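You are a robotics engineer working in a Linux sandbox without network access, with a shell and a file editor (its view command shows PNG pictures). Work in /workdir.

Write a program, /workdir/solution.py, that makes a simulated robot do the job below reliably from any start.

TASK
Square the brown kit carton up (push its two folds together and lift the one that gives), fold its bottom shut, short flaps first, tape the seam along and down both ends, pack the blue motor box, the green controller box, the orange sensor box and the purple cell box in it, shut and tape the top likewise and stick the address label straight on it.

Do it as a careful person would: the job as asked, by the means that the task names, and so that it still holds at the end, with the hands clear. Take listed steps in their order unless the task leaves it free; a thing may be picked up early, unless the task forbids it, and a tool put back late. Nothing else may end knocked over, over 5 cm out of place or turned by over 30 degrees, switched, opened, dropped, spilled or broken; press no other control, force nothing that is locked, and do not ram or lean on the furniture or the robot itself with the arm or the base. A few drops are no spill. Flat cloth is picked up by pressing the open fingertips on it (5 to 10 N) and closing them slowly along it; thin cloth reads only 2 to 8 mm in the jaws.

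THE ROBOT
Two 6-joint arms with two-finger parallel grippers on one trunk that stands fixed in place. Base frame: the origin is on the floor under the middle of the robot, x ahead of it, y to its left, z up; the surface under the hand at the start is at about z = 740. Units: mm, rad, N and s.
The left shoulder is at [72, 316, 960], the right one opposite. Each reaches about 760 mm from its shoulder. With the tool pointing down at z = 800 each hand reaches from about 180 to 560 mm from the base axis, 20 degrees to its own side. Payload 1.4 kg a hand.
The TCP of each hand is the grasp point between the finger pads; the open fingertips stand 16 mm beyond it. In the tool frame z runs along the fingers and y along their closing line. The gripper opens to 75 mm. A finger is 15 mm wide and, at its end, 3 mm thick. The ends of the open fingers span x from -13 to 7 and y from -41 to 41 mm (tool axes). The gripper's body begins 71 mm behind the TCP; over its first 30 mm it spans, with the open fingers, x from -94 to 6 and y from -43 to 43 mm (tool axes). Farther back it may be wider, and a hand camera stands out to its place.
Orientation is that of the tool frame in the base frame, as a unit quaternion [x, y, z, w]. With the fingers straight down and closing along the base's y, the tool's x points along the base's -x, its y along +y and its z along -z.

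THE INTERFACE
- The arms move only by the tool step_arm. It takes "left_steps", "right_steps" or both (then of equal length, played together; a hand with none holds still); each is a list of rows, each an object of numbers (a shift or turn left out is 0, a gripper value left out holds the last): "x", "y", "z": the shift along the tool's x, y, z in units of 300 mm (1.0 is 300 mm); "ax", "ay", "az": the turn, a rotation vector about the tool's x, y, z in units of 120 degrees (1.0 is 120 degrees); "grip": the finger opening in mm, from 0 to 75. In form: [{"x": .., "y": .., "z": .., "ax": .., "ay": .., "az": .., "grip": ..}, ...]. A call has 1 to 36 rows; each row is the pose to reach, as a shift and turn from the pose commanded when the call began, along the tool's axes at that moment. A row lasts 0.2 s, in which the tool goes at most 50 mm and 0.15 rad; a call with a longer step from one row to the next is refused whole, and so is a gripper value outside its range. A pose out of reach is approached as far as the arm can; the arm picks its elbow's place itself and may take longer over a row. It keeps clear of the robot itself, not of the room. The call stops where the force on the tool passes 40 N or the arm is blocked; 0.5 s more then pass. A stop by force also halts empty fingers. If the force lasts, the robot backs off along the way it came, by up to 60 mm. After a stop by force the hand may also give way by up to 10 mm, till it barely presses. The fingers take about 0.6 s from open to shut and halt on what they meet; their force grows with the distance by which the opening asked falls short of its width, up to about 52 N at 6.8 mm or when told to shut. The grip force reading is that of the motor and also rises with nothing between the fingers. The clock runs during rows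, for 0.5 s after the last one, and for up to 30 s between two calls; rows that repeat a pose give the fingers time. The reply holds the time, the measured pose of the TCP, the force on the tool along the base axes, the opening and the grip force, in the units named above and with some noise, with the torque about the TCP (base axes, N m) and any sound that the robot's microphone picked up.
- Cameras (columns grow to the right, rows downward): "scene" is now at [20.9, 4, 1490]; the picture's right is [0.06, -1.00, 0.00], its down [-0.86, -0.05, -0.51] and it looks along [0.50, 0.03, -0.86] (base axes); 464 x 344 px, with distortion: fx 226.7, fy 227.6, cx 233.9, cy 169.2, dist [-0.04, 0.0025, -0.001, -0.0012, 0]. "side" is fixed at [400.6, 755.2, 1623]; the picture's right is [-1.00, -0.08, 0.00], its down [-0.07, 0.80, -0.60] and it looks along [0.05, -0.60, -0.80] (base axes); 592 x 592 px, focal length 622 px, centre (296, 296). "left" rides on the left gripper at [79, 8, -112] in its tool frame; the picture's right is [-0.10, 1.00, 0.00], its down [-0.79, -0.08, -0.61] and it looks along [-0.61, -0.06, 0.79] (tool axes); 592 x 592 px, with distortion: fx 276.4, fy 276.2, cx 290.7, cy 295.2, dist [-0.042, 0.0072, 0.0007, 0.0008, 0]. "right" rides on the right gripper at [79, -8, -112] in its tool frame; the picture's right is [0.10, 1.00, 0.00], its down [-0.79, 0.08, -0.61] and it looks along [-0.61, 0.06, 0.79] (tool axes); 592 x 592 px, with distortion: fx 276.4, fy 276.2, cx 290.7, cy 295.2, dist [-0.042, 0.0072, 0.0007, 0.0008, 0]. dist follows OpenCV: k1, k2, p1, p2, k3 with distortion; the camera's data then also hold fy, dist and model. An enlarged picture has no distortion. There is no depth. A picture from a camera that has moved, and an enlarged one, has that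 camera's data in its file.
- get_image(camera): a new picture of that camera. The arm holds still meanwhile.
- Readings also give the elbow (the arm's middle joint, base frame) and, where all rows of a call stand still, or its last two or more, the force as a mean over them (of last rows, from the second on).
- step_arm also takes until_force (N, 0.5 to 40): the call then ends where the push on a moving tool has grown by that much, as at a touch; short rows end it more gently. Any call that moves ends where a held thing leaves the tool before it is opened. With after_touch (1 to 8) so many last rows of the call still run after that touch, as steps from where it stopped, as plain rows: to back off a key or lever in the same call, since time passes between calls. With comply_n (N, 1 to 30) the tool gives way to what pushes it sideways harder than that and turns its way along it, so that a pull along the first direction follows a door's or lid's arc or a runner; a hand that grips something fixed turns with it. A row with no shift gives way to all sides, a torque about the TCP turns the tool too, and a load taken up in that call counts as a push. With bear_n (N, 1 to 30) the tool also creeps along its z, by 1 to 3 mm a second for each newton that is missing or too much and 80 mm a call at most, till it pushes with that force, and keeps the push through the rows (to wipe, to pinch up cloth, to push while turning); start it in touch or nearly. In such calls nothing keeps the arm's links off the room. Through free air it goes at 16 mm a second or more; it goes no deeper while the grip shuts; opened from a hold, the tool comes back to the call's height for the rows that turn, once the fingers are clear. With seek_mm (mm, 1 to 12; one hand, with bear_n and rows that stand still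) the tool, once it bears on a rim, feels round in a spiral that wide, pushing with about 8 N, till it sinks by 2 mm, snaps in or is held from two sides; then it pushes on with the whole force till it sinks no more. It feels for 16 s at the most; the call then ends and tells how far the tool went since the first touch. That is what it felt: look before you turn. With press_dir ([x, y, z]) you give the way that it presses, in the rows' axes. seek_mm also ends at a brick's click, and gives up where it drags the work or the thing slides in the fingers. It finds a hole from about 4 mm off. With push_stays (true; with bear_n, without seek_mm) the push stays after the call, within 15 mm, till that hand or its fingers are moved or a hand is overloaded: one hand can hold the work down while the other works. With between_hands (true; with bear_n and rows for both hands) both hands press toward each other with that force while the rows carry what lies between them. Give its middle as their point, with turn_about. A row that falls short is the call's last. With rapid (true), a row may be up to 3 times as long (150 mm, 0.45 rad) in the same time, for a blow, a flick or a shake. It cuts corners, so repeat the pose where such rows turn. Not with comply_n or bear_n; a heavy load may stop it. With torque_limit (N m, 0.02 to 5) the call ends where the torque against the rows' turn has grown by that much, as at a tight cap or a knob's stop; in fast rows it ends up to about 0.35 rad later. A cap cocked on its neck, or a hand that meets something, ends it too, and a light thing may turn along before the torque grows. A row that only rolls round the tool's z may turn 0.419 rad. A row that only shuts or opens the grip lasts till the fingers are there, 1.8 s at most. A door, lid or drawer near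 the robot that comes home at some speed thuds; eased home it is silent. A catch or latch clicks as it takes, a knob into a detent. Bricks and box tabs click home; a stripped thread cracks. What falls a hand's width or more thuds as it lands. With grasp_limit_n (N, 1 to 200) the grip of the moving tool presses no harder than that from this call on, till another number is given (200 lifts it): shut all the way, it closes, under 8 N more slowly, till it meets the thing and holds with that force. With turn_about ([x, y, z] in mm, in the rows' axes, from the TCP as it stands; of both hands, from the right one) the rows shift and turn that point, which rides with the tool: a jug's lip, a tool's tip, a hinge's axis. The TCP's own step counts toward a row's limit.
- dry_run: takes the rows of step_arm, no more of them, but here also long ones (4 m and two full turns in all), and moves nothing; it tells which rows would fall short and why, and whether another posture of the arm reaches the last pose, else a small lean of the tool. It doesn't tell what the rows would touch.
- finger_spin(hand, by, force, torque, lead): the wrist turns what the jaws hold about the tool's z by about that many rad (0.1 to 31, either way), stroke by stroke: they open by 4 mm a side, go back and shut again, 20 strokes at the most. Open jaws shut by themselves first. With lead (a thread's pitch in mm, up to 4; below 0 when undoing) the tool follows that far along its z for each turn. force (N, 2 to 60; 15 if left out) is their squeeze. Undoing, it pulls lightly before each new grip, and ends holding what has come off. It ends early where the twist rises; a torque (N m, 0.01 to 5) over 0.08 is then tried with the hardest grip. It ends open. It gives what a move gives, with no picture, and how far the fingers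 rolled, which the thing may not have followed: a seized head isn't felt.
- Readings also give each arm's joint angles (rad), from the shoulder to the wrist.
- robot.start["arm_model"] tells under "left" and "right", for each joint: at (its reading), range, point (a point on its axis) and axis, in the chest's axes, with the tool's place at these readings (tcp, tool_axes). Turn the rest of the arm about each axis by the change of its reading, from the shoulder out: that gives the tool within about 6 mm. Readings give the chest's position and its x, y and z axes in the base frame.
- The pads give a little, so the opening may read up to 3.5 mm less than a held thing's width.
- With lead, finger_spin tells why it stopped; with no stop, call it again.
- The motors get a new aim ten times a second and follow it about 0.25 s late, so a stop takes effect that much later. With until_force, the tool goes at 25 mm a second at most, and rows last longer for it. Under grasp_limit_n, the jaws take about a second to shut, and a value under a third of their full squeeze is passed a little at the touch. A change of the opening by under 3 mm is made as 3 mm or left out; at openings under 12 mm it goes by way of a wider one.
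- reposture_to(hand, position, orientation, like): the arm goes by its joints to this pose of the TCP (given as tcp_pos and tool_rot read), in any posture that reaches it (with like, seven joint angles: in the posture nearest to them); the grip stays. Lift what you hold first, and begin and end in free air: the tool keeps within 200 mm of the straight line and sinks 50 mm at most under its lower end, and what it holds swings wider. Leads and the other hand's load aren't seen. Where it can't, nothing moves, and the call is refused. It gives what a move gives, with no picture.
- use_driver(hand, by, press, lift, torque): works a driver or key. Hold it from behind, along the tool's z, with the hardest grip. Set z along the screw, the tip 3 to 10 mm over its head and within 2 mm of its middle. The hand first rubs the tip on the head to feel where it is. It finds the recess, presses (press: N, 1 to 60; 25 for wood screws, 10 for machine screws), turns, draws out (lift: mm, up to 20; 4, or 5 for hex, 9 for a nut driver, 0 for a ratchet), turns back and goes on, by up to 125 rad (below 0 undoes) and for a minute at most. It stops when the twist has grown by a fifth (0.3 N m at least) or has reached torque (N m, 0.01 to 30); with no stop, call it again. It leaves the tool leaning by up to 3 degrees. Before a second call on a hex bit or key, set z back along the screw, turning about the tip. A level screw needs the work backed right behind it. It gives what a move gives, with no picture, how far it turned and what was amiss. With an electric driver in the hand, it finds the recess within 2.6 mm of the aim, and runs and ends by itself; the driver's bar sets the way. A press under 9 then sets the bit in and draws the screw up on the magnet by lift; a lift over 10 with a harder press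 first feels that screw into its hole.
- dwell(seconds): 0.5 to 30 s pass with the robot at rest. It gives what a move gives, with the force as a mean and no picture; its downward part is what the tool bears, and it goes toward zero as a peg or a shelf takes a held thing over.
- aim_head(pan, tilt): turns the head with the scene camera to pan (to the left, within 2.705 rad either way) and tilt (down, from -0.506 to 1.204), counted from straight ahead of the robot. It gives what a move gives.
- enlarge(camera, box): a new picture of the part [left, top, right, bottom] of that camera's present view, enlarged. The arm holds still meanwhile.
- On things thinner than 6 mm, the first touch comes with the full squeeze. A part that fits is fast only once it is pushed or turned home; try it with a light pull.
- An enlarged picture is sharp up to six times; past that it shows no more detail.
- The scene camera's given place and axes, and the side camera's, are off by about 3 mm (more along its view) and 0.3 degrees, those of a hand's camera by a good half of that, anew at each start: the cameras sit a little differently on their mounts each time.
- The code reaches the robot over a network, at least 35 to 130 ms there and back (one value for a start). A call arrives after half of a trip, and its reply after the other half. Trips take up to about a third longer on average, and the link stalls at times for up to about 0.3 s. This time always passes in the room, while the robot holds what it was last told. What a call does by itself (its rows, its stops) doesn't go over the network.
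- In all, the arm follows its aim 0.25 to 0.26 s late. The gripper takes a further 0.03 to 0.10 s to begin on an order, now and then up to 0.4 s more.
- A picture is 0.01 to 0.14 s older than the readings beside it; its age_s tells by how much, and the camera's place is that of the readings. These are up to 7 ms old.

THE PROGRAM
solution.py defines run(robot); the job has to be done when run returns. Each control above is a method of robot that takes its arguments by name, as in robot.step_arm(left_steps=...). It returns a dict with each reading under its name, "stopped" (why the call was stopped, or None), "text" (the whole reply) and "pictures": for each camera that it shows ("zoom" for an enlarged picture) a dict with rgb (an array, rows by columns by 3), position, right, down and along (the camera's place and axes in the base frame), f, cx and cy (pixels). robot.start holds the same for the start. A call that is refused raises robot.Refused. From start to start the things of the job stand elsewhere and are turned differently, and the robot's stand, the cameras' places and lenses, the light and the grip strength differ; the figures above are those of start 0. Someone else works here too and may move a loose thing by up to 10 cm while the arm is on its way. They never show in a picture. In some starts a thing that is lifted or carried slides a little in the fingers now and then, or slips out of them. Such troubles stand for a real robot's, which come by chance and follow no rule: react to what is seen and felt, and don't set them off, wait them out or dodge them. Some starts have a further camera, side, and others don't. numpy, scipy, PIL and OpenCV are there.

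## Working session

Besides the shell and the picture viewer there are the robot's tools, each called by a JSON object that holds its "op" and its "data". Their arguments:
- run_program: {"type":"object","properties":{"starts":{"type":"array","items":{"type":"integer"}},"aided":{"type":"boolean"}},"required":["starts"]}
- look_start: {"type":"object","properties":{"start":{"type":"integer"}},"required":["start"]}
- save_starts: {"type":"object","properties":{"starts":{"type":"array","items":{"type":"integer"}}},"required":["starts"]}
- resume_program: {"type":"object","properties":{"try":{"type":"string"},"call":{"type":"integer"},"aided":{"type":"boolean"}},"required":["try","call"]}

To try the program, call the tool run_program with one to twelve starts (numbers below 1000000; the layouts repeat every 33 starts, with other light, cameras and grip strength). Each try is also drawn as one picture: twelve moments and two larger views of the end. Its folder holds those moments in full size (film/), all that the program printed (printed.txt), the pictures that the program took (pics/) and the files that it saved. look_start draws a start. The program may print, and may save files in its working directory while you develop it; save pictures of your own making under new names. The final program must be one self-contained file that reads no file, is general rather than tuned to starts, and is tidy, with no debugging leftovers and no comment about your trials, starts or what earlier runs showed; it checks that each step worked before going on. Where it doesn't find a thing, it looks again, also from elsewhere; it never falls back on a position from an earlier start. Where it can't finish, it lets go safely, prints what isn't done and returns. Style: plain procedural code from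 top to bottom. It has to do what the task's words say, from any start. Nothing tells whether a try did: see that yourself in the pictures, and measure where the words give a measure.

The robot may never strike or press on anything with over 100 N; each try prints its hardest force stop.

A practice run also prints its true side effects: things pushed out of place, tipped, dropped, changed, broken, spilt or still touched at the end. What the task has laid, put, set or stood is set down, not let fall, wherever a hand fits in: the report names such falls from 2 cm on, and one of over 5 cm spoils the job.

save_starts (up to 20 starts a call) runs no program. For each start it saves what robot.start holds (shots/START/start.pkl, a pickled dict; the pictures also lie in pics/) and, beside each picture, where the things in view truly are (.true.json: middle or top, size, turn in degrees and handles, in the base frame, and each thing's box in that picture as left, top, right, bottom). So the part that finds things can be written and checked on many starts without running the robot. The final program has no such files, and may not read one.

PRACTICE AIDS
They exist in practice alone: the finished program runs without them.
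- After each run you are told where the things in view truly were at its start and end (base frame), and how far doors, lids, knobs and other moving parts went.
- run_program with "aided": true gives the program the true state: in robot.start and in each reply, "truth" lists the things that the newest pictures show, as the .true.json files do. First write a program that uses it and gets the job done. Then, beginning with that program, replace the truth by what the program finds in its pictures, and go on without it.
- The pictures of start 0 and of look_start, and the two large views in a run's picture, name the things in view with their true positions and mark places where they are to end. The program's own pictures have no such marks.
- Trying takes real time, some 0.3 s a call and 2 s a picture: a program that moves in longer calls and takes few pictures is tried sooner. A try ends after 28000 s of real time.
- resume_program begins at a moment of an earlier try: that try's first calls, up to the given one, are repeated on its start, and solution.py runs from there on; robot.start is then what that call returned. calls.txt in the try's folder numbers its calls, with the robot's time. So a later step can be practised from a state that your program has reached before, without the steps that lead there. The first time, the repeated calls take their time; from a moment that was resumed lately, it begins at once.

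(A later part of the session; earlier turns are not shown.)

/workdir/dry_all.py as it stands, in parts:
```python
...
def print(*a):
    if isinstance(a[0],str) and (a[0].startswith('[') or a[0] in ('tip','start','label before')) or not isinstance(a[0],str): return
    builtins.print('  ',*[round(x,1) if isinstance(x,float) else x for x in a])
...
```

```bash
cd /workdir; cat src/see.py src/things.py
```

```text
# ---------------------------------------------------------------- cameras

TABLE_COLOUR = vec(168, 185, 182)


def camera_pose(pic):
    R = np.column_stack([pic["right"], pic["down"], pic["along"]])
    return pose(pic["position"], Rotation.from_matrix(R).as_matrix())


def picture(camera, points=None):
    """A new picture with its camera's true pose under "C"; with points, an enlargement round them."""
    if points is None:
        pic = dict(call("get_image", camera=camera)["pictures"][camera])
    else:
        whole = S["lens"][camera]
        C = where(camera) @ S["mount"][camera] if camera in HANDS else whole["C"]
        px = project(whole, C, points)
        h, w = whole["rgb"].shape[:2]
        middle, half = (px.min(0) + px.max(0)) / 2, min(0.5, max(1 / 12, (np.ptp(px, axis=0) / (w, h)).max() / 2)) * vec(w, h)
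        middle = np.clip(middle, half, (w, h) - half)
        box = [int(round(v)) for v in (*(middle - half), *(middle + half))]
        pic = dict(call("enlarge", camera=camera, box=box)["pictures"]["zoom"])
    pic["rgb"] = np.float32(pic["rgb"] * S["gain"][camera])
    if camera in HANDS:
        pic["q"] = under_load(camera, joints_for(camera, camera_pose(pic) @ inv(S["given mount"][camera]))[0])
        pic["C"] = true_pose(camera, pic["q"]) @ S["mount"][camera]
    else:
        pic["C"] = camera_pose(pic) @ S["mount"][camera]
        pic["hidden"] = behind_arms(pic)
    if points is None:
        S["lens"][camera] = pic
    return pic


def behind_arms(pic):
    """The pixels of a picture that the arms, and what they hold, may cover."""
    mask = np.zeros(pic["rgb"].shape[:2], np.uint8)
    balls = np.vstack([arm_balls(h, where(h), width(h)) for h in HANDS])
    depth = (balls[:, :3] - pic["C"][:3, 3]) @ pic["C"][:3, 2]
    for p, r in zip(project(pic, pic["C"], balls[:, :3]), pic["f"] * (balls[:, 3] + 16) / np.maximum(depth, 100)):
        cv2.circle(mask, (int(p[0]), int(p[1])), int(r), 1, -1)
    return mask > 0


def project(pic, C, points):
    """Pixels of base-frame points in a picture taken from camera pose C."""
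    p = (np.asarray(points, float) - C[:3, 3]) @ C[:3, :3]
    depth = np.maximum(p[..., 2], 1.0)
    a, b = np.clip(p[..., 0] / depth, -2, 2), np.clip(p[..., 1] / depth, -2, 2)
    k1, k2, p1, p2, k3 = pic.get("dist", np.zeros(5))
    r = a * a + b * b
    a, b = a * k + 2 * p1 * a * b + p2 * (r + 2 * a * a), b * k + p1 * (r + 2 * b * b) + 2 * p2 * a * b
    return np.stack([pic["cx"] - 0.5 + pic["f"] * a, pic["cy"] - 0.5 + pic.get("fy", pic["f"]) * b], -1)


def rays(pic, C, pixels):
    K = np.array([[pic["f"], 0, pic["cx"] - 0.5], [0, pic.get("fy", pic["f"]), pic["cy"] - 0.5], [0, 0, 1]])
    p = cv2.undistortPoints(np.asarray(pixels, float).reshape(-1, 1, 2), K, np.asarray(pic.get("dist", np.zeros(5)), float))[:, 0]
    return np.column_stack([p, np.ones(len(p))]) @ C[:3, :3].T


def on_plane(pic, C, pixels, height):
    d = rays(pic, C, pixels)
    return C[:3, 3] + d * ((height - C[2, 3]) / np.minimum(d[:, 2], -1e-3))[:, None]


def plan_view(pic, image, height, area, step=2.0):
    """An image of a picture laid out on a level plane: rows go along x, columns along y."""
    x, y = np.meshgrid(np.arange(area[0], area[1], step), np.arange(area[2], area[3], step), indexing="ij")
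    px = project(pic, pic["C"], np.stack([x, y, np.full_like(x, height)], -1)).astype(np.float32)
    return cv2.remap(np.asarray(image, np.float32), px[..., 0], px[..., 1], cv2.INTER_LINEAR)


def balance(camera, pics):
    """Takes a camera's colour cast out of these and all later pictures, by the bare table: the greenest large thing in view."""
    rgb = np.vstack([cv2.blur(plan_view(p, p["rgb"], TABLE, (330, 600, -450, 450), 4.0), (3, 3)).reshape(-1, 3) for p in pics])
    rgb = rgb[rgb[:, 1] > 0.5 * np.percentile(rgb[:, 1], 90)]
    tint = rgb / rgb[:, 1:2]
    bare = tint[:, 0] <= np.percentile(tint[:, 0], 30)
    for _ in range(3):
        off = np.abs(tint - np.median(tint[bare], 0)).max(1)
        bare = off <= max(0.03, off.min())
    gain = TABLE_COLOUR / np.median(rgb[bare], 0)
    S["gain"][camera] = S["gain"][camera] * gain
    for pic in pics:
        pic["rgb"] = np.float32(pic["rgb"] * gain)


def find_shape(pic, likeness, height, shape, size, yaws, area, step=2.0, rim=8.0):
    """The best place and turn for a level shape that is alike inside and unlike round it, and its score.
    shape(x, y) tells how far outside a point lies; size is how far the shape reaches from its origin."""
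    view = plan_view(pic, likeness, height, area, step)
    n = int((size + 2 * rim) / step)
    x, y = np.meshgrid(np.arange(-n, n + 1) * step, np.arange(-n, n + 1) * step, indexing="ij")
    best = None, -1.0
    for yaw in yaws:
        c, s = math.cos(math.radians(yaw)), math.sin(math.radians(yaw))
        out = shape(c * x + s * y, c * y - s * x)
        inside, ring = np.clip(0.5 - out / step, 0, 1), np.clip(0.5 - (out - rim) / step, 0, 1)
        ring = ring - inside
        score = cv2.filter2D(view, -1, inside / inside.sum() - 0.5 * ring / ring.sum(), borderType=cv2.BORDER_CONSTANT)
        i, j = np.unravel_index(score.argmax(), score.shape)
        if score[i, j] > best[1]:
            best = pose([area[0] + i * step, area[2] + j * step, height], rot(Z, yaw)), float(score[i, j])
    return best


def oblong(half):
    return lambda x, y: np.maximum(np.abs(x) - half[0], np.abs(y) - half[1])


# ---------------------------------------------------------------- fitting models to pictures

CORNERS = np.array([[a, b, c] for a in (-1, 1) for b in (-1, 1) for c in (-1, 1)], float)


def brownness(pic):
    if "brown" not in pic:
        rgb = cv2.GaussianBlur(np.asarray(pic["rgb"], np.float32), (0, 0), 0.7)
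        pic["light"] = rgb.sum(2)
        pic["brown"] = (rgb[..., 1] - rgb[..., 2]) / (pic["light"] + 40)
    return pic["brown"]


def sample(image, pixels):
    p = np.asarray(pixels, np.float32)
    return cv2.remap(image, p[..., 0], p[..., 1], cv2.INTER_LINEAR, borderMode=cv2.BORDER_REPLICATE)


def outline(pic, C, blocks, spacing=6.0):
    """Points on the outline of some blocks (pose, half size): block, place in it, pixel, outward normal."""
    h, w = pic["rgb"].shape[:2]
    mask = np.zeros((2 * h, 2 * w), np.uint8)
    which, local, ahead, middle = [], [], [], []
    for k, (T, half) in enumerate(blocks):
        corners = CORNERS * half
        if ((at(T, corners) - C[:3, 3]) @ C[:3, 2]).min() < 30:
            continue
        px = project(pic, C, at(T, corners))
        hull = cv2.convexHull(px.astype(np.float32), returnPoints=False)[:, 0]
        rim = []
        for a, b in zip(hull, np.roll(hull, -1)):
            n = int(min(200, np.linalg.norm(px[a] - px[b]) / spacing))
            rim.append(corners[a] + np.linspace(0, 1, 6)[:, None] * (corners[b] - corners[a]))
            if n:
                p = corners[a] + ((np.arange(n) + 0.5) / n)[:, None] * (corners[b] - corners[a])
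                which += [k] * n
                local.append(p)
                ahead.append(at(T, p + unit(corners[b] - corners[a])))
                middle += [px.mean(0)] * n
        cv2.fillPoly(mask, [np.int32((project(pic, C, at(T, np.vstack(rim))) * 2 + 0.5) * 8)], 1, shift=3)
    if not which:
        return np.zeros(0, int), np.zeros((0, 3)), np.zeros((0, 2)), np.zeros((0, 2))
    cv2.drawContours(mask, cv2.findContours(mask, cv2.RETR_EXTERNAL, cv2.CHAIN_APPROX_SIMPLE)[0], -1, 1, -1)
    which, local = np.array(which), np.vstack(local)
    px = project(pic, C, place(blocks, which, local))
    along = project(pic, C, np.vstack(ahead)) - px
    normal = along[:, ::-1] * (1, -1) / (np.linalg.norm(along, axis=1, keepdims=True) + 1e-9)
    normal *= np.sign(((px - np.array(middle)) * normal).sum(1, keepdims=True))
    keep = (px > 3).all(1) & (px < (w - 4, h - 4)).all(1)
    for d in (1.2, 4, 8):
        probe = np.clip(np.int32((px + d * normal) * 2 + 1), 0, (2 * w - 1, 2 * h - 1))
        keep &= mask[probe[:, 1], probe[:, 0]] == 0
        if "hidden" in pic:
            keep &= ~pic["hidden"][probe[:, 1] // 2, probe[:, 0] // 2]
    return which[keep], local[keep], px[keep], normal[keep]


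def place(blocks, which, local):
    T = np.array([b[0] for b in blocks])[which]
    return np.einsum("nij,nj->ni", T[:, :3, :3], local) + T[:, :3, 3]


def brown_edges(pic, px, normal, reach):
    """How far along each normal the brown card ends, and whether that edge was seen."""
    steps = np.arange(-reach - 5, reach + 5.01, 0.5)
    line = px[:, None] + steps[None, :, None] * normal[:, None]
    brown, light = sample(brownness(pic), line), sample(pic["light"], line)
    drop = brown[:, 7:-13] - brown[:, 13:-7]
    drop = np.where((light[:, 20:] > 0.5 * light[:, :-20]) & (brown[:, :-20] - brown[:, 20:] > 0.04), drop, 0)
    s = steps[10:-10]
    best = (drop * np.exp(-0.5 * (s / reach) ** 2)).argmax(1)
    near = np.abs(s[None] - s[best][:, None]) <= 1.5
    weight = np.where(near, np.maximum(drop - 0.6 * drop[np.arange(len(px)), best][:, None], 0), 0) + 1e-9 * near
    return (weight * s).sum(1) / weight.sum(1), drop[np.arange(len(px)), best] > 0.025


def fit(pics, build, x, sigma, reaches, guess=None, near=1.5):
    """Fits numbers x, each good to about sigma, so that the blocks that build(x) gives with the camera poses
    lie on the edges in the pictures. Gives x, and for each picture how many outline points agree of how many."""
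    start, x, sigma = np.array(x, float), np.array(x if guess is None else guess, float), np.array(sigma, float)
    for reach in reaches:
        cameras, blocks = build(x)
        found = []
        for pic, C in zip(pics, cameras):
            which, local, px, normal = outline(pic, C, blocks)
            shift, seen = brown_edges(pic, px, normal, reach) if len(px) else (np.zeros(0), np.zeros(0, bool))
            found.append((which[seen], local[seen], (px + shift[:, None] * normal)[seen], normal[seen], len(px)))

        def misses(x):
            cameras, blocks = build(x)
            return np.concatenate([((project(pic, C, place(blocks, f[0], f[1])) - f[2]) * f[3]).sum(1)
                                   for pic, C, f in zip(pics, cameras, found)])

        r = misses(x)
        J = np.column_stack([(misses(x + d) - r) / 0.01 for d in np.diag(sigma) * 0.01])
        step = np.zeros(len(x))
        for scale in (reach / 2, reach / 3, reach / 4, reach / 5):
            weight = 0.3 / max(1.0, reach / 6) ** 2 / (1 + ((r + J @ step) / max(scale, 0.6)) ** 2)
            step = -np.linalg.solve(J.T @ (J * weight[:, None]) + np.eye(len(x)), J.T @ (weight * r) + (x - start) / sigma)
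        x = x + step * sigma
    parts = np.split(np.abs(misses(x)), np.cumsum([len(f[0]) for f in found])[:-1])
    return x, [(int((p < near).sum()), f[4]) for p, f in zip(parts, found)]


# ---------------------------------------------------------------- the carton

CARD, LONG, SHORT, HIGH_WALL = 3.5, 220.0, 150.0, 101.0
WALLS = ("front", "right", "back", "left")


def panels(T, angle, flaps=None):
    """The carton's twelve panels. T lies under the middle of its front wall, x along it, z into the carton;
    angle is that between the walls; flaps holds the angle by which each (wall, end) is folded in."""
    hinge = T @ pose([-LONG / 2, 0, CARD])
    blocks = {}
    for wall, length, turn in zip(WALLS, (LONG, SHORT) * 2, (angle, 180 - angle) * 2):
        middle = hinge @ pose([length / 2, 0, -CARD / 2])
        blocks[wall] = middle, vec(length / 2, HIGH_WALL / 2, CARD / 2)
        inset, reach = (0.0, 77.0) if length == LONG else (CARD, 69.0)
        for end in (-1, 1):
            crease = middle @ pose([0, end * (HIGH_WALL / 2 - inset), 0], rot(X, end * (flaps or {}).get((wall, end), 0.0)))
            blocks[wall, end] = crease @ pose([0, end * (inset + reach / 2), 0]), vec(length / 2 - 3, reach / 2, CARD / 2)
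        hinge = hinge @ pose([length, 0, 0], rot(Y, -turn))
    return blocks


# ---------------------------------------------------------------- finding the other things

BOXES = {"blue": (vec(37.5, 25, 14), 241, 18), "green": (vec(42.5, 27, 11), 146, 17),
         "orange": (vec(30, 22.5, 12), 33, 10), "purple": (vec(31, 20, 11), 293, 18)}
BOARD = TABLE + 8
LABEL, FEEDER = vec(57, 38, 0), (pose([26, 0, -37.5]), vec(59, 60, 37.5))
ROLL = vec(-107, 58.5, 0)


def colours(pic):
    """Hue in degrees, strength of colour and brightness of each pixel."""
    rgb = cv2.GaussianBlur(np.asarray(pic["rgb"], np.float32), (0, 0), 0.7)
    a, b = ((rgb[..., k] - rgb[..., k + 1]) / (rgb.sum(2) + 40) for k in (0, 1))
    return np.degrees(np.arctan2(b, a)), np.hypot(a, b), rgb.mean(2)


def hued(pic, hue, spread, least=0.06):
    """1 where a picture has a hue, -1 where it has another, 0 where it is grey."""
    hues, strength, _ = colours(pic)
    return np.clip((spread - np.abs((hues - hue + 180) % 360 - 180)) / 3, -1, 1) * np.clip((strength - least) / 0.04 + 0.5, 0, 1)


def disc(centre, radius, heights):
    return np.array([centre + vec(radius * math.cos(a), radius * math.sin(a), z) for a in np.arange(24) * math.pi / 12 for z in heights])


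def match(pic, guesses, parts, rise=0.0):
    """Shifts and turns poses in their plane, and with rise also out of it, till the parts (corners, likeness), painted in order,
    cover what is most like them. Gives the best pose, and the pixels under the last part."""
    likeness = np.array([like for _, like in parts])
    canvas = np.zeros(likeness.shape[1:], np.uint8)

    def score(T):
        canvas[:] = 0
        for k, (corners, _) in enumerate(parts):
            cv2.fillConvexPoly(canvas, cv2.convexHull(np.int32(project(pic, pic["C"], at(T, corners)) * 8)), k + 1, shift=3)
        x, y, w, h = cv2.boundingRect(canvas)
        return sum(like[y:y + h, x:x + w][canvas[y:y + h, x:x + w] == k + 1].sum() for k, like in enumerate(likeness))

    def best_near(T):
        x = climb(lambda x: score(T @ pose(x[:3], rot(Z, x[3]))), np.zeros(4), (4, 4, rise, 6), 5)[0]
        return T @ pose(x[:3], rot(Z, x[3]))

    T = max(map(best_near, guesses), key=score)
    score(T)
    return T, canvas == len(parts)


def share_of(likeness, pixels):
    return likeness[pixels].sum() / max(1, pixels.sum())


def round_about(T, span):
    return T[0, 3] - span, T[0, 3] + span, T[1, 3] - span, T[1, 3] + span


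def see_box(pic, area, name, hidden=(), floor=BOARD):
    """A box's pose (its middle, x along it) in an area of the table, or None."""
    half, hue, spread = BOXES[name]
    hues, strength, light = colours(pic)
    if name == "orange":
        board = np.median(np.append(hues[(np.abs(hues - 62) < 16) & (np.abs(strength - 0.115) < 0.035) & (light > 90)], 55))
        hue = hue + np.interp(light, (60, 130), (-10, 0.6 * (board - 55)))
    like = hued(pic, hue, spread + np.interp(strength, (0.19, 0.25), (0, 10)), 0.05)
    like[silhouette(pic, [(T, size + 4) for T, size in hidden], 1)] = 0
    pale = np.clip((0.05 - strength) / 0.02, 0, 1) * np.clip(light / 120, 0, 1)
    T = find_shape(pic, np.maximum(like, 0) * (hues % 360 > 22) * np.clip(strength / 0.25, 0.3, 1), floor + half[2], oblong(half + 2), 55, range(0, 180, 15), area, 3.0)[0]
    wood = cv2.dilate(np.float32(like < -0.5), np.ones((41, 41)))
    T, inside = match(pic, [T @ pose(0 * Z, rot(Z, a)) for a in (0, 45, 90, 135)], [(CORNERS * half, like + 0.4 * pale * wood)])
    return T if share_of(np.maximum(like, -0.3), inside) > 0.15 else None


def see_gun(pic, area):
    """The tape gun's pose, from its red core and handle, or None."""
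    red = hued(pic, 1, 10, 0.1)

    def shape(x, y):
        return np.minimum(np.hypot(x, y) - 37, oblong((66, 13))(x + 127, y + 25))

    T, score = find_shape(pic, np.maximum(red, 0), TABLE + 50, shape, 200, range(-90, 150, 5), area, 4.0, 12.0)
    if score < 0.4:
        return None
    red -= 0.3 * (1 - np.abs(red)) * np.clip(colours(pic)[2] / 100, 0, 1)
    T, core = match(pic, [shifted(T, -21 * Z)], [(CORNERS * (64.5, 10, 15.5) + (-127.5, -25, 0), red), (disc(0 * Z, 36.5, [27.5]), red)])
    return T @ pose(-ROLL) if share_of(red, core) > 0.4 else None


def see_label(pic, area):
    """The pose of the label on its dark feeder, with x toward the feeder's back, or None."""
    _, strength, light = colours(pic)
    grey = (strength < 0.12) & ~pic["hidden"]
    view = plan_view(pic, light * grey, TABLE + 75, area, 4.0)
    white = np.clip((light / np.percentile(np.append(view[view > 60], 175), 70) - 0.8) / 0.15, -1, 1) * grey

    def shape(x, y):
        return np.where(x < -30, 100, oblong(LABEL)(x, y))

    T, score = find_shape(pic, np.minimum(white, 0.5), TABLE + 75, shape, 70, range(-60, 61, 5), area, 3.0, 18.0)
    T, paper = match(pic, [T], [(at(FEEDER[0], CORNERS * (FEEDER[1] - (4, 4, 0))), -white), (CORNERS * LABEL, white)])
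    feeder = silhouette(pic, [(T @ FEEDER[0], FEEDER[1])], 1) & ~paper
    return T if score > 0.68 and share_of(white, paper) > 0.3 and share_of(white, feeder) < -0.5 else None


def gun_blocks(G):
    """The tape gun: roller, roll, handle and side plate. G lies in the roller, with -x toward the handle."""
    return [(G, vec(12, 12, 26), 12), (G @ pose(ROLL), vec(55, 55, 29), 55), (G @ pose([-228, 33.5, 0]), vec(71, 11, 17)),
            (G @ pose([-50, 18, 0], rot(Z, -20)), vec(50, 22, 29))]


def it_is(name, T):
    """Notes where a thing lies, and gives that pose."""
    S["places"][name] = T
    S["things"][name] = gun_blocks(T) if name == "gun" else [(T, LABEL), (T @ FEEDER[0], FEEDER[1])] if name == "label" else [(T, BOXES[name][0])]
    return T


def see(name, pic, area):
    if name in BOXES:
        return see_box(pic, area, name, S["things"].get("carton", ()))
    return see_gun(pic, area) if name == "gun" else see_label(pic, area)


def find(name, area):
    """Looks for a thing in an area with the head's camera, then all over the table, then with the head turned."""
    hand = "left" if name in BOXES else "right"
    travel({hand: PARK[hand]})
    for pan, region in ((0.0, area), (0.0, (190, 720, -660, 660)), (0.35 * SIDE[hand], (190, 720, -660, 660))):
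        if pan:
            call("aim_head", pan=pan, tilt=1.04)
            picture("scene")
        T = see(name, picture("scene", [[x, y, z] for x in region[:2] for y in region[2:] for z in (TABLE, TABLE + 75)]), region)
        if T is not None:
            middle = T @ pose(ROLL - (35, 0, 0)) if name == "gun" else T
            T = see(name, picture("scene", at(middle, CORNERS * (170 if name == "gun" else 90, 90, 40))), round_about(middle, 170))
        if pan:
            call("aim_head", pan=0.0, tilt=1.04)
            picture("scene")
        if T is not None:
            report_thing(name, T)
            return it_is(name, T)
    raise Trouble(f"I can't find the {name}" + " box" * (name in BOXES))


def look_closely(hand, name):
    """Looks at a thing with the camera of the hand that hovers over it, or else with the head's; tells how far it is from where it was."""
    before = S["places"][name]
    middle = before @ pose(ROLL - (35, 0, 0)) if name == "gun" else before
    T = see(name, picture(hand), round_about(middle, 150))
    if T is None:
        T = find(name, round_about(middle, 200))
    report_thing(name, T)
    if name in BOXES and T[:3, 0] @ before[:3, 0] < 0:
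        T = T @ pose(0 * Z, rot(Z, 180))
    return np.linalg.norm(at(it_is(name, T), 50 * np.eye(3)) - at(before, 50 * np.eye(3)), axis=1).max()


def find_table(pic):
    """Where the table's top begins, and where the white sheet leans at its back."""
    area = (195, 860, -450, 450)
    things = [(T, half + 18) for T, half, *_ in blocks_but(("table", "stand"))]
    free = plan_view(pic, ~silhouette(pic, things, 1), TABLE, area, 3.0) > 0.9
    view = cv2.blur(plan_view(pic, pic["rgb"] * ~pic["hidden"][..., None], TABLE, area, 3.0), (3, 3))
    light = view.sum(2) + 1
    tint = view / light[..., None]
    bare = free & (tint[..., 0] < 0.36) & (light > 60)
    bare[:55] = bare[145:] = False
    tint, light = tint - np.median(tint[bare], 0), light / np.median(light[bare])

    def first(pixels, least, start):
        rows = np.convolve(pixels[start:].sum(1) > least, np.ones(8), "valid") == 8
        return area[0] + 3.0 * (start + (rows.argmax() if rows.any() else len(rows)))

    S["edge"] = first((np.abs(tint).max(2) < 0.025) & (light > 0.65), 30, 0)
    foot = first((free & (tint[..., 0] > 0.008) & (light > 0.95))[:, 70:], 14, int((S["edge"] + 320 - area[0]) / 3))
    S["things"]["easel"] = [(pose([foot, 0, TABLE], rot(Y, 33)) @ pose([20, 0, 150]), vec(20, 350, 160))]


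def note_board():
    """The board that the boxes lie on, from their places."""
    places = np.array([S["places"][name] for name in BOXES])
    turn = np.angle(np.sum((places[:, 0, 0] + 1j * places[:, 1, 0]) ** 4), deg=True) / 4
    S["things"]["board"] = [(on_table([*places[:, :2, 3].mean(0), turn]), vec(110, 110, BOARD - TABLE))]


def survey(flat):
    """Finds all the things round the flat carton."""
    carton_is("lying", [*table_numbers(flat @ pose([SHORT / 2, 0, 0])), 2])
    travel(PARK)
    find("gun", (250, 700, -560, -120))
    find("label", (300, 700, -640, -320))
    area = (200, 680, 100, 600)
    for name in ("purple", "green", "blue", "orange"):
        find(name, area)
        area = round_about(pose(np.mean([T[:3, 3] for name, T in S["places"].items() if name in BOXES], 0)), 200)
    note_board()
    find_table(picture("scene"))
```

```bash
cd /workdir; cat l6.py; python3 l6.py | cut -c1-200 | head -70; grep -n -A22 "mark short-1" runs/093_start242/out.txt | cut -c1-260 | head -60
```

```text
import glob,re,sys
for d in sorted(glob.glob('runs/09[13]_*')):
    L=open(d+'/out.txt').read().split('\n'); cur=None
    for l in L:
        m=re.match(r"\[(\d+)\] (\d+) ([0-9.]+) (\{.*\}) carton (None|\(.*?\)) (.*)",l)
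        if not m: 
            if cur and l.startswith('tip ') or cur and 'mark' in l:
                if any(a==18 for a,*_ in cur):
                    top='ltf=9' in cur[0][4] or 'rtf=9' in cur[0][4]; e='t' if top else 'b'
                    def fl(s,k):
                        m=re.search(k+e+r'f=([-0-9.]+)',s); return '%2.0f'%float(m[1]) if m else ' ?'
                    last={a:(p,lg,c,s) for a,p,lg,c,s in cur}; c0=cur[0][3]
                    print(d[5:8],d[-3:],e,len(cur),' '.join('%d:%s/%s(%s)'%(a,fl(s,'b'),fl(s,'f'),'%+.0f'%(c[0][1]-c0[0][1]) if c and c0 else '?') for a,(p,lg,c,s) in last.items() if a in (18,30,43,58,74)),'P',[last[a][0] for a in (30,58,90) if a in last],'alongL',[int(last[a][1]['l'][0][1]) for a in (30,43,58) if a in last],'R',[int(last[a][1]['r'][0][1]) for a in (30,43,58) if a in last])
                cur=None
            continue
        if int(m[2])==6: cur=[]
        if cur is not None: cur.append((int(m[2]),float(m[3]),eval(m[4]),eval(m[5]),m[6]))
091 198 b 7 18:23/21(+0) 30:31/30(+0) 43:41/40(+0) 58:58/57(+0) 74:78/75(-1) P [6.8, 6.8, 7.1] alongL [-3, -3, -4] R [-5, -4, -5]
091 198 t 7 18:21/25(-1) 30:30/34(-1) 43:41/44(-1) 58:58/61(-1) 74:76/82(-1) P [7.0, 7.0, 7.1] alongL [-4, -4, -5] R [-8, -7, -8]
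091 198 t 7 18:89/90(+0) 30:89/90(+0) 43:89/90(+0) 58:89/90(+0) 74:89/90(+0) P [3.0, 3.0, 3.0] alongL [-2, -5, 2] R [-3, -1, 7]
091 198 t 7 18:89/90(+0) 30:89/90(+0) 43:89/90(+0) 58:89/90(+0) 74:89/90(+0) P [3.2, 3.0, 3.0] alongL [0, -2, -1] R [1, -1, 7]
091 198 t 7 18:89/90(+0) 30:89/90(+0) 43:89/90(+0) 58:89/90(+0) 74:89/90(+0) P [3.0, 3.0, 3.0] alongL [1, -3, 1] R [-2, -2, 7]
091 198 t 7 18:90/90(+0) 30:90/90(+0) 43:90/90(+0) 58:90/90(+0) 74:90/90(+0) P [3.0, 3.0, 3.0] alongL [-1, -4, 0] R [-2, 0, 5]
091 204 b 7 18:18/21(-2) 30:25/31(-4) 43:41/43(-4) 58:58/59(-4) 74:75/77(-5) P [7.0, 6.8, 6.8] alongL [1, -1, -2] R [-8, -7, -7]
091 204 t 7 18:20/20(+0) 30:29/30(+0) 43:40/43(+0) 58:56/60(+0) 74:78/87(+0) P [7.1, 7.0, 6.8] alongL [0, 0, 0] R [-5, -5, -6]
091 209 b 7 18:21/19(+0) 30:28/29(+0) 43:38/40(-1) 58:58/56(-1) 74:82/76(-1) P [6.8, 6.8, 7.2] alongL [1, 0, -1] R [-2, -1, -3]
091 212 b 7 18:21/21(+0) 30:31/29(-1) 43:42/41(-1) 58:58/58(-1) 74:75/73(-2) P [6.7, 6.9, 7.4] alongL [-2, -2, -4] R [-5, -5, -6]
091 212 t 7 18:21/23(+0) 30:28/32(+0) 43:41/42(+0) 58:57/62(+0) 74:73/81(+0) P [6.9, 7.6, 7.9] alongL [-2, -2, -2] R [-10, -11, -12]
091 215 b 7 18:21/20(+0) 30:28/29(+0) 43:42/39(+0) 58:57/54(+0) 74:75/72(-1) P [6.7, 6.4, 7.2] alongL [-1, -2, -3] R [-6, -6, -7]
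091 215 t 7 18:18/21(+0) 30:26/31(+0) 43:39/41(+0) 58:55/61(+0) 74:76/83(+0) P [7.0, 7.4, 7.6] alongL [-1, -1, -2] R [-3, -4, -5]
091 216 b 7 18:21/20(+0) 30:30/29(+0) 43:40/41(-2) 58:58/58(-2) 74:80/74(-2) P [6.8, 6.8, 7.4] alongL [1, -1, -2] R [-2, -1, -2]
091 216 t 7 18:19/21(+0) 30:27/31(+0) 43:40/43(+0) 58:57/63(+0) 74:74/89(+0) P [7.2, 7.7, 7.7] alongL [-1, 0, -1] R [-2, -2, -4]
091 220 b 7 18:20/18(+0) 30:30/28(+0) 43:42/41(+0) 58:59/57(+0) 74:82/77(+0) P [7.5, 7.6, 7.6] alongL [-3, -3, -4] R [1, 0, -1]
091 220 t 7 18:21/20(+0) 30:29/29(+0) 43:40/42(+0) 58:57/62(+0) 74:73/84(+0) P [6.9, 7.5, 8.3] alongL [-1, -1, -2] R [-5, -6, -8]
091 225 b 7 18:23/22(+0) 30:30/30(-1) 43:40/41(-2) 58:57/56(-2) 74:79/76(-2) P [6.5, 6.7, 6.7] alongL [-2, -3, -4] R [-9, -8, -8]
091 225 t 7 18:21/23(+0) 30:29/32(+0) 43:41/43(+0) 58:55/62(+0) 74:74/86(+0) P [7.0, 7.2, 7.8] alongL [0, 1, 0] R [-9, -9, -9]
091 226 b 7 18:22/20(+0) 30:31/28(+0) 43:45/39(+0) 58:60/53(+0) 74:87/75(+0) P [6.7, 6.5, 6.8] alongL [-4, -4, -5] R [-2, -3, -3]
091 226 t 7 18:19/22(+0) 30:28/32(+0) 43:39/45(+0) 58:55/64(+0) 74:75/87(+0) P [7.0, 7.8, 7.6] alongL [-2, -1, -2] R [-4, -4, -6]
091 230 b 7 18:23/19(+0) 30:32/28(+0) 43:43/40(+0) 58:59/55(+0) 74:85/72(+1) P [6.9, 6.6, 7.4] alongL [-4, -4, -5] R [0, 0, -2]
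091 230 t 7 18:22/21(-1) 30:31/32(-1) 43:42/45(-1) 58:58/63(-1) 74:77/86(-1) P [7.1, 7.3, 7.3] alongL [-3, -3, -3] R [-9, -8, -9]
093 231 b 7 18:23/20(+0) 30:31/30(+0) 43:42/40(-1) 58:57/55(-1) 74:81/74(-1) P [6.8, 6.6, 7.4] alongL [-3, -4, -5] R [-7, -6, -7]
093 232 b 7 18:19/18(+0) 30:30/26(+0) 43:42/40(+0) 58:60/56(+1) 74:90/78(+3) P [7.1, 7.2, 7.1] alongL [-1, -1, -1] R [7, 6, 4]
093 232 t 16 18:18/22(+0) 30:24/34(+0) 43:41/48(+0) 58:62/70(+0) 74:81/88(+0) P [7.9, 8.9, 8.9] alongL [-1, -1, -1] R [12, 11, 9]
093 233 b 7 18:19/21(+0) 30:28/29(-1) 43:36/42(-2) 58:54/59(-3) 74:72/78(-3) P [6.7, 7.1, 7.7] alongL [-1, -2, -5] R [-11, -10, -9]
093 233 t 7 18:21/20(-1) 30:29/30(-1) 43:40/43(-1) 58:55/61(-1) 74:74/84(-1) P [6.9, 7.2, 7.7] alongL [-3, -2, -3] R [-14, -14, -14]
093 234 b 18 18:14/15(+1) 30:15/15(+1) 43:17/ 6(-1) 58:18/ 6(+1) 74:19/ 5(+5) P [13.0, 13.0] alongL [16, 19, 46] R [26, 65, 62]
093 234 b 7 18:24/19(+0) 30:31/26(+0) 43:43/38(+0) 58:61/54(+1) 74:79/73(+1) P [6.3, 6.6, 6.9] alongL [-3, -3, -3] R [0, -1, -3]
093 234 b 7 18:50/53(+0) 30:50/53(+0) 43:51/53(-1) 58:64/61(-2) 74:77/74(+0) P [3.0, 3.0, 3.7] alongL [-3, -3, -5] R [-3, 2, 4]
093 234 t 7 18:20/23(+0) 30:29/32(+0) 43:40/47(+0) 58:56/60(+0) 74:74/82(+0) P [7.0, 6.7, 7.6] alongL [-2, -2, -4] R [-7, -7, -8]
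093 235 b 7 18:22/22(+0) 30:30/31(-2) 43:38/41(-2) 58:58/57(-3) 74:75/75(-4) P [6.4, 6.8, 7.2] alongL [-1, -2, -4] R [-11, -10, -10]
093 238 b 8 18:23/21(+0) 30:31/32(-1) 43:38/42(-1) 58:60/56(-1) 74:85/79(-4) P [6.7, 6.1, 6.1] alongL [-4, -4, -5] R [-10, -9, -10]
093 238 t 8 18:22/24(+0) 30:30/32(+0) 43:42/44(+0) 58:56/60(+0) 74:75/86(+0) P [6.6, 6.2, 6.4] alongL [-3, -2, -3] R [-12, -11, -13]
093 239 b 7 18:20/20(+1) 30:29/28(+1) 43:39/40(+0) 58:56/57(+0) 74:75/76(+0) P [6.7, 6.8, 7.3] alongL [0, -1, -3] R [-1, -1, -3]
093 239 t 7 18:20/21(+0) 30:30/30(+0) 43:39/41(+0) 58:60/55(+0) 74:79/77(+0) P [6.6, 6.8, 7.3] alongL [-4, -3, -5] R [-6, -6, -7]
093 240 b 7 18:21/20(+0) 30:28/28(+0) 43:38/40(+0) 58:57/57(+0) 74:82/78(+1) P [6.8, 7.3, 7.6] alongL [1, 0, -1] R [1, 1, -1]
093 240 t 7 18:19/20(+0) 30:28/31(+0) 43:39/41(+0) 58:58/64(+0) 74:80/89(+0) P [7.3, 8.1, 8.0] alongL [-1, -1, -2] R [1, 1, -1]
093 242 b 15 18:20/22(+0) 30:22/34(-5) 43:23/56(-15) 58:33/74(-20) 74:41/81(-32) P [6.8, 7.1, 5.4] alongL [5, 8, 1] R [-5, 5, 6]
093 243 b 7 18:21/22(+0) 30:28/31(-2) 43:39/41(-2) 58:60/56(-2) 74:74/74(-3) P [6.6, 6.5, 7.1] alongL [-2, -3, -5] R [-10, -9, -10]
093 243 t 7 18:20/20(+0) 30:29/30(+0) 43:40/44(+0) 58:56/62(+0) 74:74/83(+0) P [7.0, 7.4, 7.0] alongL [-1, -1, -2] R [-13, -12, -14]
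90:== mark short-1 call 122 t 177.6
91-bring [468.6   0.7 -89.1  88.5] [430.    0.  -22.   88.5] 25.0
92-slide [468.6   0.7 -89.1  88.5] [430.    0.  -22.   88.5] left [-1, -1, 40] 25.0
93-[124] stayed [-0.5  1.1 -0.2  0.2] 76/96
94-[127] pinched l tip [389.7  47.  960.1] off [-1.3  1.7  1.3] roff [-0.   0.2  0. ] F [-0.9  0.4 -0.5] w 2.9 m 0.65 
95-[128] slid l tip [357.2 -51.4 960.6] off [-0.   2.  -1.1] roff [ 0.2  0.3 -0.5] F [-2.3  3.7 -0.4] w 2.9 m 0.79 
96-[132] SEEN bottom up [430.8  -1.8 -21.6  87.8] share 0.81 
97-[134] stayed [ 0.  -0.3 -0.1 -0.1] 88/113
98-[136] 6 7.8 {'l': ([-3.0, -3.0], 0.5), 'r': ([-0.0, -2.0], 0.5)} carton ([401.0, -74.0, 866.0], -21.0, 90) bbf=6.4 btf=1.1 bw=92.6 fbf=7.1 lbf=94.7 lw=87.4 rbf=92.8 rw=87.4
99-[137] 18 7.8 {'l': ([-5.0, -1.0], 0.5), 'r': ([-5.0, -9.0], 0.5)} carton ([401.0, -74.0, 866.0], -21.0, 90) bbf=19.5 btf=1.1 bw=92.6 fbf=21.6 lbf=94.7 lw=87.4 rbf=92.8 rw=87.4
100-[138] 30 6.8 {'l': ([-1.0, 5.0], 0.5), 'r': ([-1.0, -5.0], -0.0)} carton ([398.0, -79.0, 866.0], -22.0, 90) bbf=22.5 bw=92.6 fbf=33.9 ftf=4.0 lbf=94.7 lw=87.4 rbf=92.8 rw=87.4
101-[139] 43 6.5 {'l': ([2.0, 16.0], 0.5), 'r': ([2.0, 1.0], 0.5)} carton ([395.0, -85.0, 866.0], -23.0, 90) bbf=22.4 bw=92.6 fbf=48.0 ftf=7.4 lbf=94.7 lw=87.4 rbf=92.8 rw=87.4
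102-[140] 43 7.4 {'l': ([1.0, 12.0], 2.0), 'r': ([-0.0, 3.0], 0.6)} carton ([394.0, -87.0, 866.0], -23.0, 90) bbf=22.6 bw=92.6 fbf=51.6 ftf=8.8 lbf=94.7 lw=87.4 rbf=92.8 rw=87.4
103-[141] 43 7.6 {'l': ([-0.0, 8.0], 3.0), 'r': ([-2.0, 5.0], 0.8)} carton ([393.0, -89.0, 866.0], -23.0, 89) bbf=23.4 bw=92.6 fbf=55.5 ftf=9.3 lbf=94.7 lw=87.4 rbf=92.7 rw=87.4
104-[142] 58 7.2 {'l': ([5.0, 3.0], 3.0), 'r': ([-3.0, 9.0], 1.1)} carton ([392.0, -92.0, 865.0], -23.0, 89) bbf=32.3 bw=92.6 fbf=71.0 ftf=11.8 lbf=94.7 lw=87.4 rbf=92.7 rw=87.4
105-[143] 58 7.8 {'l': ([4.0, 2.0], 3.0), 'r': ([-6.0, 10.0], 1.8)} carton ([391.0, -92.0, 865.0], -23.0, 89) bbf=33.1 bw=92.6 fbf=73.7 ftf=12.2 lbf=94.7 lw=87.4 rbf=92.7 rw=87.4
106-[144] 58 7.5 {'l': ([4.0, 2.0], 3.0), 'r': ([-7.0, 10.0], 2.2)} carton ([391.0, -93.0, 865.0], -23.0, 89) bbf=33.1 bw=92.6 fbf=74.5 ftf=12.2 lbf=94.7 lw=87.4 rbf=92.7 rw=87.4
107-[145] 58 7.1 {'l': ([4.0, 1.0], 3.0), 'r': ([-7.0, 6.0], 2.5)} carton ([392.0, -94.0, 865.0], -23.0, 90) bbf=32.8 bw=92.6 fbf=73.7 ftf=10.6 lbf=94.7 lw=87.4 rbf=92.7 rw=87.4
108-[146] 74 6.3 {'l': ([14.0, -4.0], 3.0), 'r': ([-6.0, 6.0], 2.3)} carton ([391.0, -97.0, 866.0], -23.0, 90) bbf=43.3 btf=-2.3 bw=92.6 fbf=86.9 ftf=8.6 lbf=94.7 lw=87.4 rbf=92.7 rw=87.4
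109-[147] 74 6.9 {'l': ([13.0, -12.0], 3.0), 'r': ([-7.0, 1.0], 2.3)} carton ([387.0, -105.0, 865.0], -23.0, 90) bbf=41.9 btf=-3.9 bw=92.6 fbf=81.0 ftf=10.4 lbf=94.7 lw=87.4 rbf=92.7 rw=87.4
110-[148] 74 6.5 {'l': ([13.0, -12.0], 2.0), 'r': ([-8.0, 1.0], 1.2)} carton ([387.0, -106.0, 865.0], -23.0, 90) bbf=41.7 btf=-3.9 bw=92.6 fbf=81.1 ftf=10.6 lbf=94.7 lw=87.4 rbf=92.7 rw=87.4
111-[149] 74 6.0 {'l': ([13.0, -12.0], 1.0), 'r': ([-8.0, 2.0], -0.0)} carton ([387.0, -106.0, 865.0], -23.0, 90) bbf=40.8 btf=-3.8 bw=92.6 fbf=81.3 ftf=11.1 lbf=94.7 lw=87.4 rbf=92.7 rw=87.4
112-[150] 90 5.4 {'l': ([-1.0, 4.0], 0.1), 'r': ([-9.0, 8.0], -1.1)} carton ([380.0, -120.0, 866.0], -23.0, 90) bbf=21.1 btf=-2.6 bw=92.6 fbf=90.4 ftf=3.2 lbf=100.2 lw=87.4 rbf=92.7 rw=87.4
```

```bash
cd /workdir; for d in runs/09[13]_*; do grep -E "\] (deep|short) carton" $d/out.txt | sed -E 's/.*\] (deep|short) carton [^)]*\)//' | python3 -c "
import sys,re
out=[]
for l in sys.stdin:
    v=[float(x) for k,x in re.findall(r'([lr][bt]f)=([-0-9.]+)',l)]
    k=[k for k,x in re.findall(r'([lr][bt]f)=([-0-9.]+)',l)]
    t=[round(x) for a,x in zip(k,v) if a[1]=='t' and x>30] or [round(x) for a,x in zip(k,v) if a[1]=='b']
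    out.append(t)
print('$d'[5:],out)"; done; grep -n -B16 -m1 "deep carton" runs/093_start234/out.txt | cut -c1-210
```

```text
091_start198 [[153, 156], [], [154, 152], []]
091_start199 []
091_start204 [[157, 159], [], [156, 152], []]
091_start207 []
091_start209 [[159, 161], []]
091_start212 [[157, 158], [], [156, 152], []]
091_start215 [[157, 162], [], [156, 152], []]
091_start216 [[160, 156], [], [156, 152], []]
091_start220 [[160, 160], [], [156, 152], []]
091_start225 [[153, 156], [], [146, 152], []]
091_start226 [[156, 156], [], [155, 152], []]
091_start230 [[157], [], [146, 152], []]
093_start231 [[157, 157], []]
093_start232 [[156, 160], [], [154, 152], []]
093_start233 [[160, 163], [], [160, 152], []]
093_start234 [[132, 130], [], [152, 152], [], [154, 152], []]
093_start235 [[155, 159], []]
093_start236 []
093_start238 [[157, 156], [], [156, 152], []]
093_start239 [[158, 158], [], [146, 152], []]
093_start240 [[160, 160], [], [156, 152], [92]]
093_start241 []
093_start242 [[155, 153], []]
093_start243 [[161, 160], [], [156, 152], []]
55-[118] tu carton ([322.0, -1.0, 874.0], -88.0, 80) bw=91.8 ltf=1.4 lw=88.2 rw=88.2
56-[119] down l tip [447.6 111.9 892.2] off [ 2.2 21.6 -5.7] roff [3.8 0.6 1.8] F [-5.2  5.5  1.8] w 39.8 m 0.10 
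57-[119] down r tip [ 452.4 -110.5  892.7] off [  5.9 -20.9  -6.1] roff [-3.9 -0.2 -1.8] F [-3.8 -4.8  1. ] w 40.0 m 0.10 
58-[120] do carton ([346.0, 0.0, 866.0], -88.0, 90) bw=92.1 ltf=1.4 lw=87.9 rw=87.9
59-[123] SEEN bottom up [425.8   0.4 -87.8  87.9] share 0.71 
60-== mark bottom_up call 123 t 182.6
61-== mark step2 call 123 t 182.6
62-[125] stayed [-0.1 -0.1  0.   0. ] 83/115
63-[127] 6 5.5 {'l': ([-3.0, -2.0], 0.5), 'r': ([-2.0, -4.0], 0.5)} carton ([346.0, -3.0, 866.0], -87.0, 90) bw=92.0 lbf=7.2 ltf=1.4 lw=88.0 rbf=6.3 rw=88.0
64-[128] 20 5.5 {'l': ([-7.0, -5.0], 0.5), 'r': ([-5.0, -6.0], 0.5)} carton ([346.0, -3.0, 866.0], -87.0, 90) bw=92.0 lbf=24.7 ltf=1.4 lw=88.0 rbf=23.4 rw=88.0
65-[129] 35 4.6 {'l': ([0.0, -2.0], 0.3), 'r': ([1.0, -4.0], 0.0)} carton ([346.0, -3.0, 866.0], -87.0, 90) bw=92.0 lbf=33.6 ltf=1.4 lw=88.0 rbf=33.9 rw=88.0
66-[130] 50 4.9 {'l': ([-2.0, -4.0], 0.1), 'r': ([-0.0, -5.0], -0.3)} carton ([346.0, -3.0, 866.0], -87.0, 90) bw=92.0 lbf=50.6 ltf=1.4 lw=88.0 rbf=50.4 rw=88.0
67-[132] 68 4.7 {'l': ([-1.0, -5.0], 0.5), 'r': ([2.0, -4.0], 0.5)} carton ([365.0, -2.0, 866.0], -87.0, 90) bw=92.0 lbf=65.3 ltf=1.4 lw=88.0 rbf=64.0 rw=88.0
68-[133] 86 4.7 {'l': ([2.0, -6.0], 0.1), 'r': ([5.0, -5.0], 0.2)} carton ([366.0, -2.0, 866.0], -87.0, 90) bw=92.0 lbf=84.4 ltf=1.4 lw=88.0 rbf=84.0 rw=88.0
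69-[134] 105 5.0 {'l': ([-3.0, 1.0], -0.6), 'r': ([-3.0, -0.0], -0.2)} carton ([365.0, -2.0, 866.0], -87.0, 90) bw=92.0 lbf=114.5 ltf=1.4 lw=88.0 rbf=115.7 rw=88.0
70-[135] 125 4.5 {'l': ([2.0, 7.0], -0.6), 'r': ([4.0, 6.0], -0.3)} carton ([365.0, -2.0, 866.0], -87.0, 90) bw=92.1 fbf=1.5 lbf=127.9 ltf=1.4 lw=87.9 rbf=127.1 rw=87.9
71:[137] deep carton ([365.0, -2.0, 866.0], -87.0, 90) bw=92.1 fbf=8.5 lbf=131.9 ltf=1.4 lw=87.9 rbf=129.7 rw=87.9
```

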